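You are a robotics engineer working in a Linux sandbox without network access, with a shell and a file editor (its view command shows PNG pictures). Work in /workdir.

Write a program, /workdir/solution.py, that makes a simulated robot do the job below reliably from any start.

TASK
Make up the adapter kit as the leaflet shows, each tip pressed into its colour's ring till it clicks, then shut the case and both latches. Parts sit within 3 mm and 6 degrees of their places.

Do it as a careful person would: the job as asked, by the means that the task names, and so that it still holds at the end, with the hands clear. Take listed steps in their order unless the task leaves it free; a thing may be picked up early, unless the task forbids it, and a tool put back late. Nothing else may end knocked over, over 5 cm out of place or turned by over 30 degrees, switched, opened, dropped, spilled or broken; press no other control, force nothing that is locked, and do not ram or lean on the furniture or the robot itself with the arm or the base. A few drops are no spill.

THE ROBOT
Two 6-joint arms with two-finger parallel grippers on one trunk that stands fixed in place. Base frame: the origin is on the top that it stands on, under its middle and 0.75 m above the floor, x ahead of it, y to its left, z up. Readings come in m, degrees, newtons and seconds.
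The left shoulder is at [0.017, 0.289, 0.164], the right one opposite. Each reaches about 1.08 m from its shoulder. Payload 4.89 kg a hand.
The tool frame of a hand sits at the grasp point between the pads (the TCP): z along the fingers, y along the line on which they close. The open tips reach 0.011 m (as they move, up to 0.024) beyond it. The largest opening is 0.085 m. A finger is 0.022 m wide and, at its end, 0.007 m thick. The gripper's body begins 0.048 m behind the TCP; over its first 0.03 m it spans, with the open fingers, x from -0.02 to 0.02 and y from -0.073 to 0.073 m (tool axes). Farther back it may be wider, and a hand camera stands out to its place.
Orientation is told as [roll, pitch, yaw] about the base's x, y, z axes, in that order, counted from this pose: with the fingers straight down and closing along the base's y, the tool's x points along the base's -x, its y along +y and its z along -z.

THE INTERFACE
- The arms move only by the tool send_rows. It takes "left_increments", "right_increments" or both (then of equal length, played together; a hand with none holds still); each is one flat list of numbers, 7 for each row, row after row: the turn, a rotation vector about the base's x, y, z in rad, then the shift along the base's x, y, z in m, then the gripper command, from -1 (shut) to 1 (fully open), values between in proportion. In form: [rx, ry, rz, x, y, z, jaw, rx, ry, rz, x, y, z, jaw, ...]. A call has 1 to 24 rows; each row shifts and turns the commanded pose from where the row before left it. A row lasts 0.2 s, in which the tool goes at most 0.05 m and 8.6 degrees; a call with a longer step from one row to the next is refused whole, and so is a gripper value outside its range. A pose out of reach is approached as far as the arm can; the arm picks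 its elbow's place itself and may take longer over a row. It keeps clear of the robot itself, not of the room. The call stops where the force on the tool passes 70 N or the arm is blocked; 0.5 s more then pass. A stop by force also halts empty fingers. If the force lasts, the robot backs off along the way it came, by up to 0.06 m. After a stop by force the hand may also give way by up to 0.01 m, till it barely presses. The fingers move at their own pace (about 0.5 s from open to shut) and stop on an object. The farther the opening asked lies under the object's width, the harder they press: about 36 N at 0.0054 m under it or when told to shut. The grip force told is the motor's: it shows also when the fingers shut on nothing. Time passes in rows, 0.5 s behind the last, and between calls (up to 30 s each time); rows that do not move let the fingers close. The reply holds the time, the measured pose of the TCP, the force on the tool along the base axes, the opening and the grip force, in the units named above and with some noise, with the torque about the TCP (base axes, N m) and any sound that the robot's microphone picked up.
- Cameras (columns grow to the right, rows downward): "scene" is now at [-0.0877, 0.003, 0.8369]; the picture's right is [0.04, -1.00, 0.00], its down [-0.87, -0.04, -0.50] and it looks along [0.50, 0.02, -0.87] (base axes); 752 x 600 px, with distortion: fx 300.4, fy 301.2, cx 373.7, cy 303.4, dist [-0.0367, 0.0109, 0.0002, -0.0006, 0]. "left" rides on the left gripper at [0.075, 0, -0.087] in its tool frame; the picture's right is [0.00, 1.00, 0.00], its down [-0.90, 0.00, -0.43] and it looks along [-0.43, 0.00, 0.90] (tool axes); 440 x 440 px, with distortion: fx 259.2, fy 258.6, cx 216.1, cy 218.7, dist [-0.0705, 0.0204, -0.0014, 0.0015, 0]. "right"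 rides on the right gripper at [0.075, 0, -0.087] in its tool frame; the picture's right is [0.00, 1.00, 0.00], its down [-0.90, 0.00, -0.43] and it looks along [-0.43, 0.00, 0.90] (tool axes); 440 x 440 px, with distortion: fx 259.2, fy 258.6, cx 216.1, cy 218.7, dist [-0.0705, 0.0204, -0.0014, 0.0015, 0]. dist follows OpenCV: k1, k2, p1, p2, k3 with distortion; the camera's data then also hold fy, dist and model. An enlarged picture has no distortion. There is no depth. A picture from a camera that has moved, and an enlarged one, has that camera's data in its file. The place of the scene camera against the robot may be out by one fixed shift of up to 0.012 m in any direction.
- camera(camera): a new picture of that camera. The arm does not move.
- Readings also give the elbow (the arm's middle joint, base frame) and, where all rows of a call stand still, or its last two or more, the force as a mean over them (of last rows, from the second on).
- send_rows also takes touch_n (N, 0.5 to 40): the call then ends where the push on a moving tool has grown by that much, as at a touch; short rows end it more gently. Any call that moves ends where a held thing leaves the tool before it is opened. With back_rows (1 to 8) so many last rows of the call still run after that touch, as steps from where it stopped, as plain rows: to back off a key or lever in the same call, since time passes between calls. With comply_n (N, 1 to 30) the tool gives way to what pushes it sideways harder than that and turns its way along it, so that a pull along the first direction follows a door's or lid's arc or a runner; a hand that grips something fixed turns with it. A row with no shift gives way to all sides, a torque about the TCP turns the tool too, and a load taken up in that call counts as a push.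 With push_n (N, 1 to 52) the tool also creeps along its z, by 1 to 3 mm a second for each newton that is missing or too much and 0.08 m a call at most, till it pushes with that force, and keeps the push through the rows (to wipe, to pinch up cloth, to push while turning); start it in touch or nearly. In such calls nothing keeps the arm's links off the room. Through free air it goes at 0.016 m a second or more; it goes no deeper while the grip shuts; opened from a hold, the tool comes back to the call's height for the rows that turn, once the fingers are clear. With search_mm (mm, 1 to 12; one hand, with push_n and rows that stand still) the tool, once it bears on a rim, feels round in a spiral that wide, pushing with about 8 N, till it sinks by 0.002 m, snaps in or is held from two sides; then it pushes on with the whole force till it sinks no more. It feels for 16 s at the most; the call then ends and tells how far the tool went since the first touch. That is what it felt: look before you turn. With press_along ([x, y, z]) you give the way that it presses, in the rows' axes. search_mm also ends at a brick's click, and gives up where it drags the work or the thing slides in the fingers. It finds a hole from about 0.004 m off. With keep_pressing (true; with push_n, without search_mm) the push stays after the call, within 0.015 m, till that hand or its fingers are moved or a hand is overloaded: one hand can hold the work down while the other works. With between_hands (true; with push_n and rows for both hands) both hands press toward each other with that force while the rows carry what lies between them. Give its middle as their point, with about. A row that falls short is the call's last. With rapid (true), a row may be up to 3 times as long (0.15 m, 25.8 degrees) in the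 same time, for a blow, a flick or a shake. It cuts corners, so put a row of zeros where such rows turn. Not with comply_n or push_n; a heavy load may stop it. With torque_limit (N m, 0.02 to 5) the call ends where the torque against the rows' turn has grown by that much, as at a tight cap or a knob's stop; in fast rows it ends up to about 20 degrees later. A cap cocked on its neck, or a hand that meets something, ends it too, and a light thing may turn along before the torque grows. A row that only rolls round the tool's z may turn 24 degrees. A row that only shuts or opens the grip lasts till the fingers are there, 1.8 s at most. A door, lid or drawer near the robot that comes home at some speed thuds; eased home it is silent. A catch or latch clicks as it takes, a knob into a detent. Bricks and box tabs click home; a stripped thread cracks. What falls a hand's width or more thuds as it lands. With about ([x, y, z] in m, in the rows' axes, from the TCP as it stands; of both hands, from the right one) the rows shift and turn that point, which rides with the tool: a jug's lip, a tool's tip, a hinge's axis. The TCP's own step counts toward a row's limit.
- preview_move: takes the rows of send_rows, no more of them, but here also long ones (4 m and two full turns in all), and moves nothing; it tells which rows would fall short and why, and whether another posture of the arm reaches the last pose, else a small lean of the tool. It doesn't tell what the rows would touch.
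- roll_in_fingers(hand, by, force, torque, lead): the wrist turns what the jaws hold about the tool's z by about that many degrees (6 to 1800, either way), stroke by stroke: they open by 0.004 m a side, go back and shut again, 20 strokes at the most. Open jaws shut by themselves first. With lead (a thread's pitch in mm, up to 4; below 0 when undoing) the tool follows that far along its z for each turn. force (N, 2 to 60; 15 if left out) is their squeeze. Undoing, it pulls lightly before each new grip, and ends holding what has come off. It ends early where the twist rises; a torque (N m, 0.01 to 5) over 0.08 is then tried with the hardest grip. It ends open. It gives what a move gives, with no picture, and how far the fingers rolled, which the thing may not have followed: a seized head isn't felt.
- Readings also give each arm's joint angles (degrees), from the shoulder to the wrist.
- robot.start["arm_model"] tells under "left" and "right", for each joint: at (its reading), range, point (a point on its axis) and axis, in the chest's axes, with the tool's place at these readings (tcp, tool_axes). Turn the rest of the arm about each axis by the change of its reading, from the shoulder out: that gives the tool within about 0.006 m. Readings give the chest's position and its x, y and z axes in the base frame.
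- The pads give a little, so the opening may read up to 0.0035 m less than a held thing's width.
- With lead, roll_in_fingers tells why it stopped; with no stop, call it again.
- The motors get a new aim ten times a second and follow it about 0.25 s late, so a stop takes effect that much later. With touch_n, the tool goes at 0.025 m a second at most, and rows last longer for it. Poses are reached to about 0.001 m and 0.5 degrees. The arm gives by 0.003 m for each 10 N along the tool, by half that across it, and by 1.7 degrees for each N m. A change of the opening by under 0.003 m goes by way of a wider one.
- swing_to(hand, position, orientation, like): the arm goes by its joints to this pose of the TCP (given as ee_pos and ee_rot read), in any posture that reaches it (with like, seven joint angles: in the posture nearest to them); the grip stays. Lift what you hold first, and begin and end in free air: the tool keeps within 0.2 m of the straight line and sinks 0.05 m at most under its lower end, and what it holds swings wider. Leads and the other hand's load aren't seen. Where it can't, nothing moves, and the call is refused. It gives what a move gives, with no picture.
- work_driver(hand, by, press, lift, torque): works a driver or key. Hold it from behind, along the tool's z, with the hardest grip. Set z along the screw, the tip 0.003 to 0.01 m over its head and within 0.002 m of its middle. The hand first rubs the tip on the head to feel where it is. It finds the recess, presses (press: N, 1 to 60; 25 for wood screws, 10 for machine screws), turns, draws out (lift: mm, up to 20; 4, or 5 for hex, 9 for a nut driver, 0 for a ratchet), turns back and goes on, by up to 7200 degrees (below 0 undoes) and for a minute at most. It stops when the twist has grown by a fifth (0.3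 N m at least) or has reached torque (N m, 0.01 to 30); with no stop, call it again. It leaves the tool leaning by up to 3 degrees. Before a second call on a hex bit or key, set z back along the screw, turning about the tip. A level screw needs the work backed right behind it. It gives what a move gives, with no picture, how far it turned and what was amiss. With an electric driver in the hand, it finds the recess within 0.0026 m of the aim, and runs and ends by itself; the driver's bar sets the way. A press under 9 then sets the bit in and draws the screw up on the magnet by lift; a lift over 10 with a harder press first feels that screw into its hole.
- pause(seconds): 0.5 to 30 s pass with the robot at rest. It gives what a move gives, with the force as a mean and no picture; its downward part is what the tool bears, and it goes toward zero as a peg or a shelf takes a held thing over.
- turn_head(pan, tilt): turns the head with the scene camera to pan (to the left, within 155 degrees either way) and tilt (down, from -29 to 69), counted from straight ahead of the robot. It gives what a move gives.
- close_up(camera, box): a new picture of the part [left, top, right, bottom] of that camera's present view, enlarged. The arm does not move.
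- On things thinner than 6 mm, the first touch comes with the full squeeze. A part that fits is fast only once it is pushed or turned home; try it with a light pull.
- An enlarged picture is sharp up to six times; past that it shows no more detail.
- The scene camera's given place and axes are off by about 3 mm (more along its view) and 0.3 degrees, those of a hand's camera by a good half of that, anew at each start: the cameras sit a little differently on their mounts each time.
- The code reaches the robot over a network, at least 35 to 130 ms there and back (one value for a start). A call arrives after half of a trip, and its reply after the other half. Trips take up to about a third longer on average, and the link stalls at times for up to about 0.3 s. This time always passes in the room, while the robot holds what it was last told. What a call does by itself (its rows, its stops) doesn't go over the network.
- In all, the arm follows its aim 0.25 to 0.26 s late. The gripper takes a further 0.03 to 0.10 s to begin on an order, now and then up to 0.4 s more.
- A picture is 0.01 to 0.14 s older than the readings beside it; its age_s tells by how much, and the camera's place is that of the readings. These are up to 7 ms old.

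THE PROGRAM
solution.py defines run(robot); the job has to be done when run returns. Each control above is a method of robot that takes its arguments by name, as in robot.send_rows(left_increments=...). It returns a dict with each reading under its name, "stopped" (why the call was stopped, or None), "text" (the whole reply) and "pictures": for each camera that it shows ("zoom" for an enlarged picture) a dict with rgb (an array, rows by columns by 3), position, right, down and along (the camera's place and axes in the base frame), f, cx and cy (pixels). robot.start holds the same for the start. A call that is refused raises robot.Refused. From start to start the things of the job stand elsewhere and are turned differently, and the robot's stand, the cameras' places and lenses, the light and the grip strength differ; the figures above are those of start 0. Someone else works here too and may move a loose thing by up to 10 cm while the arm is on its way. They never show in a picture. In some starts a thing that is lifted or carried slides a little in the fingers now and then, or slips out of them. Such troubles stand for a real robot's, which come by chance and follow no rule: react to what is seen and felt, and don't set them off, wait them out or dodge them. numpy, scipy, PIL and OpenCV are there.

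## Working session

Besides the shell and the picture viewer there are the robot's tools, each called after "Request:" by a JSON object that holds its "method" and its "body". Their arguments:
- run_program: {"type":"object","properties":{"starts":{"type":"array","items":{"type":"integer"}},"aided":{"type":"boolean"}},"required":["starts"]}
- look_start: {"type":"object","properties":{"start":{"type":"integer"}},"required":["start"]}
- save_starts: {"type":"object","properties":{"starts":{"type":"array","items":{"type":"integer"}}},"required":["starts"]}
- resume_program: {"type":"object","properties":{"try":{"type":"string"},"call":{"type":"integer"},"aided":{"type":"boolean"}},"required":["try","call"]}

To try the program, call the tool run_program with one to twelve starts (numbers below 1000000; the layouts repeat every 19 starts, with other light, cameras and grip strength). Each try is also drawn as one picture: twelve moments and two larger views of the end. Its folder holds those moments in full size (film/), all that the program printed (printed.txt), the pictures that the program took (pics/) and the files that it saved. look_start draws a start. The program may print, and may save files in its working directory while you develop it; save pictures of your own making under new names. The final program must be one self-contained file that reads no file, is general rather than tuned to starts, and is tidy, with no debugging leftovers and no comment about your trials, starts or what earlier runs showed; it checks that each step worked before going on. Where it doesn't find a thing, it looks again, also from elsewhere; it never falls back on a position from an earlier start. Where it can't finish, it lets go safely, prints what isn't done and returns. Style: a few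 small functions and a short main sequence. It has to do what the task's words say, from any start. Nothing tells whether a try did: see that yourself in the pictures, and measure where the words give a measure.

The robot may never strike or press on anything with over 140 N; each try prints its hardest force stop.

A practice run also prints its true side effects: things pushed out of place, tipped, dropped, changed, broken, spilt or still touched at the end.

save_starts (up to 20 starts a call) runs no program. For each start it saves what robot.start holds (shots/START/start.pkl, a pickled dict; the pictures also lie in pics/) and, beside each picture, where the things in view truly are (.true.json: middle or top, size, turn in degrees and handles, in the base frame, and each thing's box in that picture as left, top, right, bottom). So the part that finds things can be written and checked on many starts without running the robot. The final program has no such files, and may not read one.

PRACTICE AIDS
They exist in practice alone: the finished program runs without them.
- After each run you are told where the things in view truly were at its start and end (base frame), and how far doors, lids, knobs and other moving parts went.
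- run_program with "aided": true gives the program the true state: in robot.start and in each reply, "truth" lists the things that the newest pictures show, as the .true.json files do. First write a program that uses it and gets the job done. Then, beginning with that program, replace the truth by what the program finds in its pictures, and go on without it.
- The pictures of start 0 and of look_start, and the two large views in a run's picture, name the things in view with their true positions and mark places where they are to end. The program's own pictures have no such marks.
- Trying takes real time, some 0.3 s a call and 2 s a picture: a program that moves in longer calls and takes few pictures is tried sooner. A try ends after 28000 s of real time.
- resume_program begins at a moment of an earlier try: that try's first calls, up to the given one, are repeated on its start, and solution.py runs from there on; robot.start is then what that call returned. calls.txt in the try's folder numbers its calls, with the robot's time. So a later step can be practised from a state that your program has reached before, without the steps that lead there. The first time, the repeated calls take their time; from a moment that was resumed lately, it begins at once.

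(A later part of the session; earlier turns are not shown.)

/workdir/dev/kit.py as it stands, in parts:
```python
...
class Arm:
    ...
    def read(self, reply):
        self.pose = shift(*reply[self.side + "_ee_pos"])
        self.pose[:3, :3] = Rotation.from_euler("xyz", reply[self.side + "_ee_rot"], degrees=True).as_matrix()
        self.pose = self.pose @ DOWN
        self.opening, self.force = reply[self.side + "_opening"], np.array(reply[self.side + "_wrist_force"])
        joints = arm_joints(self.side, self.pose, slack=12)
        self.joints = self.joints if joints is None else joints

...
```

```bash
cd /workdir/runs; python - <<'EOF'
import re,glob,numpy as np
for f in sorted(glob.glob('027*/log.txt')):
    L=open(f).read().splitlines(); ok=[]
    for i,l in enumerate(L):
        if ' press_in ' in l:
            name=l.split(',')[1]; blk=L[i-6:i]; j=max(k for k,x in enumerate(blk) if "play" in x and 'touch_n' in x); m=re.search(r'miss (\[.*?\]) F (\[.*?\])',blk[j])
            s=[x for x in blk[j:] if 'search_mm' in x and 'miss' in x]
            if s: print(f[4:11],name,m.group(1),m.group(2),'search ->',re.search(r'miss (\[.*?\])',s[0]).group(1),'t',int(s[0].split()[1])-int(blk[j].split()[1]),l.split()[-1])
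            else: v=eval(m.group(1)); ok.append((name[:3],round(np.hypot(*v[:2]),1),v[2]))
    print('   ok',' '.join('%s%.1f/%.1f'%x for x in ok))
EOF
```

```text
start0/ AU [0.4, -0.4, 5.8] [0.5, -0.2, -0.7] search -> [-1.3, 2.1, -0.1] t 5 _
start0/ purple [0.6, -0.6, 13.6] [0.7, 0.6, 1.2] search -> [0.2, 1.6, -9.8] t 5 True
   ok lea0.4/3.1 bri0.6/4.7 UK0.7/3.0 EU0.5/2.8 US0.6/2.6 AU0.4/2.6 car0.5/2.6 pin0.4/3.2 red0.4/3.2 ora0.1/3.2 yel0.7/4.8 whi0.6/3.0 bla0.4/1.2 gre0.4/3.1 tea0.5/3.3 blu0.4/3.3
start1/ brick [-0.2, -0.2, 13.2] [-0.8, 0.9, -0.9] search -> [0.2, 0.8, -10.3] t 3 _
start1/ UK [0.5, -0.0, 13.3] [0.5, 1.2, 0.5] search -> [-2.2, 0.0, -10.4] t 8 _
start1/ car plug [-1.5, 0.0, 8.7] [0.2, 0.7, 0.3] search -> [1.8, -0.5, -10.9] t 4 _
start1/ white [-1.5, 0.6, 12.9] [0.4, 0.9, 1.7] search -> [1.3, 0.4, -9.8] t 3 True
   ok lea0.4/3.2 EU0.9/2.5 US0.5/2.3 AU0.1/2.8 pin0.3/3.4 red0.1/3.2 ora0.3/2.9 yel0.8/3.1 bla0.5/3.1 gre0.5/2.4 tea0.3/3.2 blu0.2/2.8 pur0.5/3.7
start10 UK [0.5, 0.7, 12.8] [-0.4, -0.7, 0.6] search -> [-0.1, -0.2, -10.1] t 3 _
   ok lea0.6/2.7 bri0.4/3.1 EU0.9/2.0 US0.5/2.9 AU0.8/2.7 car1.4/1.4 pin0.3/3.0 ora0.7/2.9 yel0.3/3.4 whi0.8/2.6
   ok 
   ok lea0.4/2.9
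start3/ EU [0.4, 0.6, 13.8] [-0.6, 0.2, 0.3] search -> [-0.7, -1.2, -11.1] t 4 _
   ok lea0.2/2.7 bri0.3/4.9 UK0.6/3.0 US0.5/2.8 AU0.9/2.9 car0.2/2.8 pin0.3/3.0 red0.5/2.9 ora0.4/2.8 yel0.4/3.3 whi0.2/2.1 bla0.1/3.2 gre0.1/3.2 tea0.5/3.3 blu0.2/4.0 pur0.4/3.0
   ok lea0.7/2.8 bri0.3/3.0 UK0.0/3.1 EU0.5/2.9 US0.7/3.4 AU0.4/2.8 car0.5/0.5 pin0.1/3.4 red0.2/3.3 ora0.1/3.3 yel0.2/3.3 whi0.7/2.8 bla0.3/3.1 gre0.4/2.9 tea0.2/3.0 blu0.4/2.7 pur0.6/3.5
start5/ UK [0.7, -1.0, 13.8] [-0.7, 1.0, 0.6] search -> [-0.8, 2.0, -11.1] t 4 _
start5/ EU [0.8, -0.1, 11.8] [-0.2, -0.3, 0.3] search -> [-0.6, 2.0, -10.7] t 4 _
start5/ pink [0.6, 0.8, 2.4] [-0.6, -0.3, 4.5] search -> [0.1, 1.3, 1.1] t 6 False
   ok bri0.4/4.2 lea1.3/2.8 US0.2/1.1 AU0.6/2.0 car0.3/3.5 pin1.2/2.6 red0.6/3.2 ora0.8/3.9 yel0.7/4.2 whi0.4/4.0 bla0.4/4.3 gre0.1/2.8 tea0.3/4.1 blu0.2/3.4 pur0.5/2.9
start6/ EU [0.3, -1.0, 13.8] [-0.5, -0.6, 0.9] search -> [-0.2, 1.2, -11.1] t 5 _
start6/ teal [0.6, -2.6, 13.4] [-0.1, 0.7, 1.0] search -> [-0.6, 2.3, -9.9] t 3 True
   ok lea0.7/2.6 bri0.8/2.9 UK1.0/3.7 US0.9/3.2 AU0.6/2.8 car0.7/1.4 pin0.9/3.0 red0.1/3.2 ora0.3/3.3 yel0.4/2.7 whi0.5/3.8 bla0.9/3.0 gre0.5/3.1 blu1.1/3.5 pur0.8/3.0
start7/ brick [-0.8, -0.9, 13.1] [0.5, 1.1, -2.2] search -> [-0.5, 1.2, -9.0] t 4 _
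start7/ UK [0.0, -0.5, 13.4] [-0.1, -0.5, 1.6] search -> [-2.8, -0.1, -10.5] t 6 _
   ok lea0.2/3.1
start8/ UK [0.4, 0.8, 12.5] [0.3, 0.2, 0.6] search -> [-0.3, -0.2, -9.9] t 2 _
start8/ car plug [-1.6, 0.5, 13.7] [-0.9, 0.9, 0.8] search -> [1.0, -0.8, -11.0] t 4 _
   ok lea1.4/3.9 bri0.3/3.2 EU0.7/3.2 US0.7/2.9 AU0.7/3.0 pin0.8/2.8 red0.1/3.3 ora0.2/3.3 yel0.4/2.8 whi0.4/2.6 bla0.4/2.7 gre0.7/2.9 tea0.4/4.6 blu0.8/3.3 pur0.5/3.4
   ok 
```

```bash
cd /workdir/dev; ls; wc -l src/*.py
```

```text
ba.py
ba2.py
ba3.py
build.sh
cal.pkl
cal7.npy
calls.py
common.py
diag.py
ed.py
evalflow.py
evalplan.py
evalrec.py
kit.py
lens.py
lib0.py
misses.py
misses2.py
misses3.py
misses4.py
mkcal.py
mkworlds.py
mock.py
ov.py
ovt.py
rec.pkl
replay.py
sheet.py
sheet2.py
src
tails
tune.py
  229 src/10_geometry.py
  132 src/20_kit.py
   78 src/30_vision.py
   85 src/32_fit.py
  229 src/34_find.py
  101 src/36_survey.py
  165 src/40_motion.py
  207 src/50_world.py
  178 src/60_plan.py
  241 src/70_steps.py
 1645 total
```

```bash
cd /workdir/dev; cat src/10_geometry.py src/20_kit.py
```

```text
"""Pack the universal adapter kit in the leaflet's order, shut the case and latch it.

Lengths are in metres, angles in degrees, poses are 4 x 4 matrices in the base frame.
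"""
import collections
import functools
import itertools

import cv2
import numpy as np
from scipy import ndimage
from scipy.spatial import ConvexHull
from scipy.spatial.transform import Rotation

MM = 0.001
DOWN = np.diag([-1.0, 1.0, -1.0, 1.0])  # the tool with its fingers straight down


class Trouble(Exception):
    """A step did not work out."""


# ---------------------------------------------------------------- geometry

def shift(x=0.0, y=0.0, z=0.0):
    T = np.eye(4)
    T[:3, 3] = x, y, z
    return T


def turn(axis, angle):
    i, j = {"x": (1, 2), "y": (2, 0), "z": (0, 1)}[axis]
    c, s = np.cos(np.radians(angle)), np.sin(np.radians(angle))
    T = np.eye(4)
    T[i, i], T[i, j], T[j, i], T[j, j] = c, -s, s, c
    return T


def twist(v):
    """The pose given by a shift and a rotation vector."""
    T = shift(*v[:3])
    T[:3, :3] = Rotation.from_rotvec(v[3:]).as_matrix()
    return T


def inverse(T):
    return np.linalg.inv(T)


def apply(T, points):
    return np.asarray(points) @ T[:3, :3].T + T[:3, 3]


def change(A, B):
    """Shift and rotation vector, in base axes, that lead from pose A to pose B."""
    return np.r_[B[:3, 3] - A[:3, 3], Rotation.from_matrix(B[:3, :3] @ A[:3, :3].T).as_rotvec()]


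def changed(T, v):
    out = twist(v)
    out[:3, :3] = out[:3, :3] @ T[:3, :3]
    out[:3, 3] += T[:3, 3]
    return out


def gap(A, B):
    """Distance and angle between two poses."""
    v = change(A, B)
    return np.linalg.norm(v[:3]), np.degrees(np.linalg.norm(v[3:]))


def angle_between(a, b):
    return np.degrees(np.arctan2(np.linalg.norm(np.cross(a, b)), np.dot(a, b)))


def heading(T):
    return np.degrees(np.arctan2(T[1, 0], T[0, 0]))


def box(x, y, z, frame=np.eye(4)):
    """A box, as (pose, half sizes), from its ranges in mm along the axes of a frame."""
    ranges = np.array([x, y, z]) * MM
    return frame @ shift(*ranges.mean(1)), np.abs(ranges[:, 1] - ranges[:, 0]) / 2


def corners(boxes):
    return [apply(frame, half * list(itertools.product((-1, 1), repeat=3))) for frame, half in boxes]


def ball(centre, radius):
    ways = np.array([way for way in itertools.product((-1, 0, 1), repeat=3) if any(way)])
    return centre + radius * ways / np.linalg.norm(ways, axis=1, keepdims=True)


def local(points, boxes):
    """The points in the frame of each box, and the boxes' half sizes."""
    frames = np.array([b[0] for b in boxes])
    return (points[None] - frames[:, None, :3, 3]) @ frames[:, :3, :3], np.array([b[1] for b in boxes])[:, None]


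def separations(points, boxes):
    """Distance of each point from each box; below zero inside it."""
    inside, half = local(points, boxes)
    x, y, z = np.moveaxis(np.abs(inside) - half, 2, 0)
    outside = np.sqrt(np.maximum(x, 0) ** 2 + np.maximum(y, 0) ** 2 + np.maximum(z, 0) ** 2)
    return outside + np.minimum(np.maximum(np.maximum(x, y), z), 0)


def distances(points, boxes):
    return separations(points, boxes).min(0)


def hidden(eye, points, boxes):
    """Which points have a box between them and the eye."""
    if not boxes:
        return np.zeros(len(points), bool)
    ends, half = local(points, boxes)
    start, _ = local(eye[None], boxes)
    way = ends - start + 1e-12
    a, b = (-half - start) / way, (half - start) / way
    enter, leave = np.minimum(a, b).max(2), np.maximum(a, b).min(2)
    return ((enter < leave) & (enter < 0.997) & (leave > 0)).any(0)


def skin(boxes, pitch):
    """Points all over the faces of the boxes."""
    out = []
    for frame, half in boxes:
        axes = [np.linspace(-h, h, int(np.ceil(2 * h / pitch)) + 1) for h in half]
        grid = np.stack(np.meshgrid(*axes), -1).reshape(-1, 3)
        out.append(apply(frame, grid[(np.abs(grid) > half - 1e-9).any(1)]))
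    return np.vstack(out)


# ---------------------------------------------------------------- the robot's shape

SIDES = ("left", "right")
MIRROR = np.diag([1.0, -1.0, 1.0, 1.0])  # the left arm is the mirror image of the right one
BASE = np.array([0.06, -0.42, 0.164])
UPPER, FORE, OFFSET, WRIST, TOOL = 0.425, 0.392, 0.134, 0.1, 0.242
LENS = np.array([0.075, 0.0, -0.087])  # the hand camera's place in the tool frame
JOINT_RANGE = np.array([[-168, 168], [-93, 110], [8, 157], [-64, 271], [15, 165], [-172, 172]])
PARKED = np.array([20.0, -25.0, 65.0, 40.0, 90.0, 0.0])  # clear of the other arm and of the scene camera's view


def arm_frames(side, joints):
    """The tool's pose and the corners of the arm, from the shoulder outward."""
    pan, lift, bend, pitch, yaw, roll = joints
    T = shift(*BASE) @ turn("z", pan) @ turn("y", lift)
    corners = [BASE, apply(T, [0, 0.138, 0]), apply(T, [0, 0.138, UPPER])]
    for step in (shift(z=UPPER) @ turn("y", bend), shift(z=FORE), turn("y", -pitch) @ shift(y=OFFSET),
                 shift(x=WRIST) @ turn("x", 90 - yaw)):
        T = T @ step
        corners.append(T[:3, 3])
    T = T @ shift(z=-TOOL) @ DOWN @ turn("z", roll)
    return (T, np.array(corners)) if side == "right" else (MIRROR @ T @ MIRROR, apply(MIRROR, corners))


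def arm_joints(side, T, slack=0):
    """The joint angles, elbow up, that put the tool at T; None if there are none."""
    T = T if side == "right" else MIRROR @ T @ MIRROR
    x, z = T[:3, 0], T[:3, 2]
    wrist = T[:3, 3] - TOOL * z - BASE
    if np.hypot(*wrist[:2]) < OFFSET * 1.05:
        return None
    pan = np.arctan2(wrist[1], wrist[0]) - np.arcsin(OFFSET / np.hypot(*wrist[:2]))
    ahead, left = np.array([np.cos(pan), np.sin(pan), 0]), np.array([-np.sin(pan), np.cos(pan), 0])
    slope = np.arctan2(-z @ ahead, -z[2])
    link = np.cos(slope) * ahead - [0, 0, np.sin(slope)]
    out, up = (wrist - WRIST * link) @ ahead, (wrist - WRIST * link)[2]
    cosine = (out ** 2 + up ** 2 - UPPER ** 2 - FORE ** 2) / (2 * UPPER * FORE)
    if abs(cosine) > 1:
        return None
    bend = np.arccos(cosine)
    lift = np.arctan2(out, up) - np.arctan2(FORE * np.sin(bend), UPPER + FORE * cosine)
    roll = np.arctan2(x @ np.cross(link, z), -x @ link)
    joints = np.degrees([pan, lift, bend, lift + bend - slope, np.arccos(z @ left), roll])
    return joints if ((joints > JOINT_RANGE[:, 0] - slack) & (joints < JOINT_RANGE[:, 1] + slack)).all() else None


def fingertip(opening):
    """How far the fingertips reach beyond the TCP."""
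    return np.sqrt(0.0575 ** 2 - (opening / 2 - 0.0057) ** 2) - 0.033


def finger_boxes(opening):
    h, end = opening / 2 / MM, fingertip(opening) / MM
    return [box((-wide, wide), (s * h, s * (h + thick)), (end - top, end - foot))
            for s in (-1, 1) for wide, thick, foot, top in ((11, 7.5, 0, 38), (7.5, 13.5, 6, 42), (14, 33, 41, 60))]


def palm_boxes(opening):
    h = opening / 2 / MM
    return [box((-19.5, 19.5), (-64 - h / 4, 64 + h / 4), (-95, -53)),
            box((-18, 18), (-min(h + 44, 75), min(h + 44, 75)), (-53, fingertip(opening) / MM - 60)),
            box((-36, 36), (-36, 36), (-150, -93)),
            box((64, 98), (-19, 19), (-117, -78)), box((36, 70), (-8, 8), (-127, -100))]


def beads(a, b, radius):
    """Spheres (x, y, z, radius) that fill the link from a to b."""
    centres = np.linspace(a, b, int(np.linalg.norm(np.subtract(b, a)) / 0.04) + 2)
    return np.c_[centres, np.full(len(centres), radius)]


def arm_spheres(side, joints):
    """The tool's pose, and spheres for the upper arm, the forearm, the wrist and the gripper."""
    T, (base, shoulder, elbow, knee, wrist1, wrist2, wrist3) = arm_frames(side, joints)
    upper = [beads(base * [1, 1, 0], base * [1, 1, 0.2], 0.078), beads(base * [1, 1, 0.4], base, 0.062),
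             beads(base, base + 1.08 * (shoulder - base), 0.062),
             beads(shoulder, elbow, 0.055), beads(elbow, knee, 0.06)]
    wrist = [beads(wrist1, wrist2 + 0.1 * (wrist2 - wrist1), 0.043), beads(wrist2, wrist3, 0.043),
             beads(apply(T, [0, 0, -0.255]), apply(T, [0, 0, -0.135]), 0.041)]
    return T, np.vstack(upper), beads(knee, wrist1, 0.043), np.vstack(wrist), carried(T, GRIPPER)


def carried(T, spheres):
    return np.c_[apply(T, spheres[:, :3]), spheres[:, 3]]


def spacing(a, b):
    """The narrowest gap between two sets of spheres."""
    return (np.linalg.norm(a[:, None, :3] - b[None, :, :3], axis=2) - a[:, None, 3] - b[None, :, 3]).min()


GRIPPER = np.vstack([[0, 0, -0.11, 0.041], beads([0, -0.055, -0.07], [0, 0.055, -0.07], 0.022),
                     beads([0, -0.05, -0.025], [0, 0.05, -0.025], 0.022),
                     beads([0.04, 0, -0.115], [0.08, 0, -0.097], 0.025)])
TRUNK = np.vstack([beads([-0.05, 0, 0.04], [0.05, 0, 0.04], 0.05), beads([0, 0, 0.07], [-0.15, 0, 0.75], 0.028)])


# ---------------------------------------------------------------- the kit's shapes, in mm

def prism(corners, bottom, top):
    return np.array([[x, y, z] for x, y in corners for z in (bottom, top)], float)


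def circle(radius, x=0.0, y=0.0, count=24):
    angles = np.linspace(0, 2 * np.pi, count, endpoint=False)
    return np.c_[x + radius * np.cos(angles), y + radius * np.sin(angles)]


def rectangle(length, width, x=0.0, y=0.0, angle=0.0, corner=0.0):
    centres = np.array([[1, 1], [-1, 1], [-1, -1], [1, -1]]) * (np.array([length, width]) / 2 - corner)
    rim = np.vstack([circle(corner, *centre)[6 * k:6 * k + 7] for k, centre in enumerate(centres)]) if corner else centres
    return rim @ turn("z", angle)[:2, :2].T + [x, y]


def rounded(length, width, height, corner):
    layers = [(corner * (1 - np.cos(a)), height / 2 - corner * (1 - np.sin(a))) for a in np.radians([0, 30, 60, 89])]
    return np.vstack([prism(rectangle(length - 2 * inset, width - 2 * inset, corner=corner - inset), -z, z)
                      for inset, z in layers])


class Shape:
    """A thing made of convex pieces, whose outlines show in a picture. The first piece is its body."""

    def __init__(self, *pieces):
        self.pieces = [np.float64(piece) * MM for piece in pieces]
        self.points = np.vstack(self.pieces)
        self.solids = [ConvexHull(piece).equations for piece in self.pieces if np.ptp(piece, axis=0).min() > 0]
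        self.bounds = [box(*zip(piece.min(0), piece.max(0))) for piece in pieces]

    def boxes(self, pose):
        return [(pose @ frame, half) for frame, half in self.bounds]

    def hides(self, eye, points):
        """Which of these points on it are behind one of its own pieces."""
        out = np.zeros(len(points), bool)
        for faces in self.solids:
            start = faces[:, :3] @ eye + faces[:, 3] + 0.25 * MM
            way = (points - eye) @ faces[:, :3].T + 1e-12
            cut = -start / way
            enter, leave = np.where(way < 0, cut, 0).max(1), np.where(way > 0, cut, 1).min(1)
            out |= enter < np.minimum(leave, 1)
        return out


def mains_head(*pins):
    return Shape(rounded(38, 34, 20.4, 2.8), *pins)


def barrel_tip(pin):
    body = np.vstack([prism(circle(5.95), -11.5, 10.6), prism(circle(5.3), 11.5, 11.5)])
    shape = Shape(body, prism(circle(pin / 2), -21.5, -11.5), prism(circle(5.9), -4.3, -4.3))
    shape.bounds[::2] = [box((-5.7, 5.7), (-2.7, 2.7), (-11.5, 11.5), turn("z", angle)) for angle in (0, 60)]
    shape.bounds.append(box((-5.7, 5.7), (-2.7, 2.7), (-11.5, 11.5), turn("z", 120)))
    return shape


FOAM, LID_TOP = 19.3, 63.5
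LATCHES = {"first latch": -80, "second latch": 80}
TIPS = dict(white=3.0, yellow=3.5, orange=4.0, red=4.5, pink=4.8, purple=5.0, blue=5.5, teal=6.0, green=6.3, black=6.5)
RINGS = {colour: 26 * k - 117.0 for k, colour in enumerate(TIPS)}
POCKETS = {"brick": (-68, 116.5), "lead": (69.3, 116.5), "car plug": (99.2, 51.7),
           "EU": (-110.6, 51.8), "UK": (-60.8, 51.8), "US": (-11.1, 51.8), "AU": (38.3, 51.8)}
SHAPES = {
    "brick": Shape(rounded(110, 46, 30.3, 4), prism(rectangle(107.6, 43.6, corner=2.8), 14.1, 14.1)),
    "lead": Shape(np.vstack([prism(rectangle(99.5 - 2 * inset, 33.3 - 2 * inset, corner=16.6 - inset), -z, z)
                             for inset, z in ((0, 9), (0.9, 11.1), (3, 12))]), prism(rectangle(9.5, 32.6), -10.8, 11.8)),
    "car plug": Shape(rounded(38.4, 22.7, 23, 2.3) - [14.9, 0, 0],
                      np.vstack([prism(circle(10), 4, 23.5), prism(circle(6), 29, 29)])[:, ::-1],
                      prism(circle(2.3), 29, 33.7)[:, ::-1]),
    "EU": mains_head(prism([(17.1, 0), (12.2, 6.7), (-12.2, 6.7), (-17.1, 0), (-12.2, -6.7), (12.2, -6.7)], 10, 20),
                     *[prism(circle(2, x, 0, 8), 20, 38.2) for x in (-9.5, 9.5)]),
    "UK": mains_head(prism(rectangle(3.8, 7.8, 0, 10.6), 10, 31.8),
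                     *[prism(rectangle(6.2, 3.8, x, -11.5), 10, 27.7) for x in (-11, 11)]),
    "US": mains_head(*[prism(rectangle(1.3, 6.2, x, 0), 10, 25.9) for x in (-6.4, 6.4)]),
    "AU": mains_head(*[prism(rectangle(1.4, 6.2, 6.9 * s, 0, 30 * s), 10, 26.7) for s in (-1, 1)]),
    **{colour: barrel_tip(pin) for colour, pin in TIPS.items()}}
HEADS = ("EU", "UK", "US", "AU")
HEAD_BODY = mains_head()
RING_ROW = Shape(*[prism(circle(10.25, x, count=48), FOAM, FOAM) for x in RINGS.values()])
SHUT_CASE = Shape(prism(rectangle(286, 194.5, 0, 65.7), 0, LID_TOP))
HOLES = list(itertools.product((-80, -40, 0, 40, 80), (-77.5, -22.5)))
BOARD = Shape(prism(rectangle(230, 205), 0, 16), *[prism(circle(4, x, y), 16, 16) for x, y in HOLES])
TRAY = Shape(prism(rectangle(220, 170, corner=12), 12, 12))
PAINT = {"white": (1.53, 1.5, 1.5), "yellow": (1.6, 1.32, 0.29), "orange": (1.67, 0.77, 0.26),  # the foam is 1
         "red": (1.42, 0.28, 0.29), "pink": (1.73, 1.03, 1.32), "purple": (0.83, 0.4, 1.2), "blue": (0.1, 0.53, 1.42),
         "teal": (0.03, 1.35, 1.45), "green": (0.03, 1.0, 0.42), "black": (0.27, 0.27, 0.28),
         "wood": (1.26, 0.8, 0.24), "shade": (0.95, 0.52, 0.14), "board": (1.07, 0.84, 0.6), "case": (0.25, 0.42, 0.6)}


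LEAFLET = (("lead", "brick"), ("UK", "EU"), ("US", "AU"), ("car plug",),
           ("pink", "red", "orange", "yellow", "white"), ("black", "green", "teal", "blue", "purple"))
ORDER = sum(LEAFLET, ())
TYPICAL = {"brick": 0.7, "lead": 0.52, "car plug": 0.62, "head": 0.77, "tip": 0.6}  # the score of a true fit


def kind(name):
    return "tip" if name in TIPS else "head" if name in HEADS else name


def seat(name):
    """Where a part belongs, in the frame of the case."""
    if name in TIPS:
        return shift(RINGS[name] * MM, 0, 30.3 * MM)
    return shift(*np.array(POCKETS[name]) * MM, 8.2 * MM - SHAPES[name].points[:, 2].min())


def around(name, pose):
    """Points that frame a part in a picture."""
    return ball(pose[:3, 3], np.linalg.norm(SHAPES[name].points, axis=1).max() + 0.013)


def spins(name):
    """The turns that leave a part as it was."""
    if name == "car plug":
        return [turn("x", angle) for angle in range(0, 360, 90)]
    return [turn("z", angle) for angle in range(0, 360, 15 if name in TIPS else 360 if name in ("UK", "AU") else 180)]


def misfit(name, A, B):
    """Distance and angle between two poses of a part, as far as they can be told apart."""
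    if name in TIPS:
        return gap(A, B)[0], angle_between(A[:3, 2], B[:3, 2])
    return min((gap(A @ T, B) for T in spins(name)), key=lambda g: g[1])


def alike(name, A, B, distance, angle):
    return np.less(misfit(name, A, B), (distance * MM, angle)).all()
```

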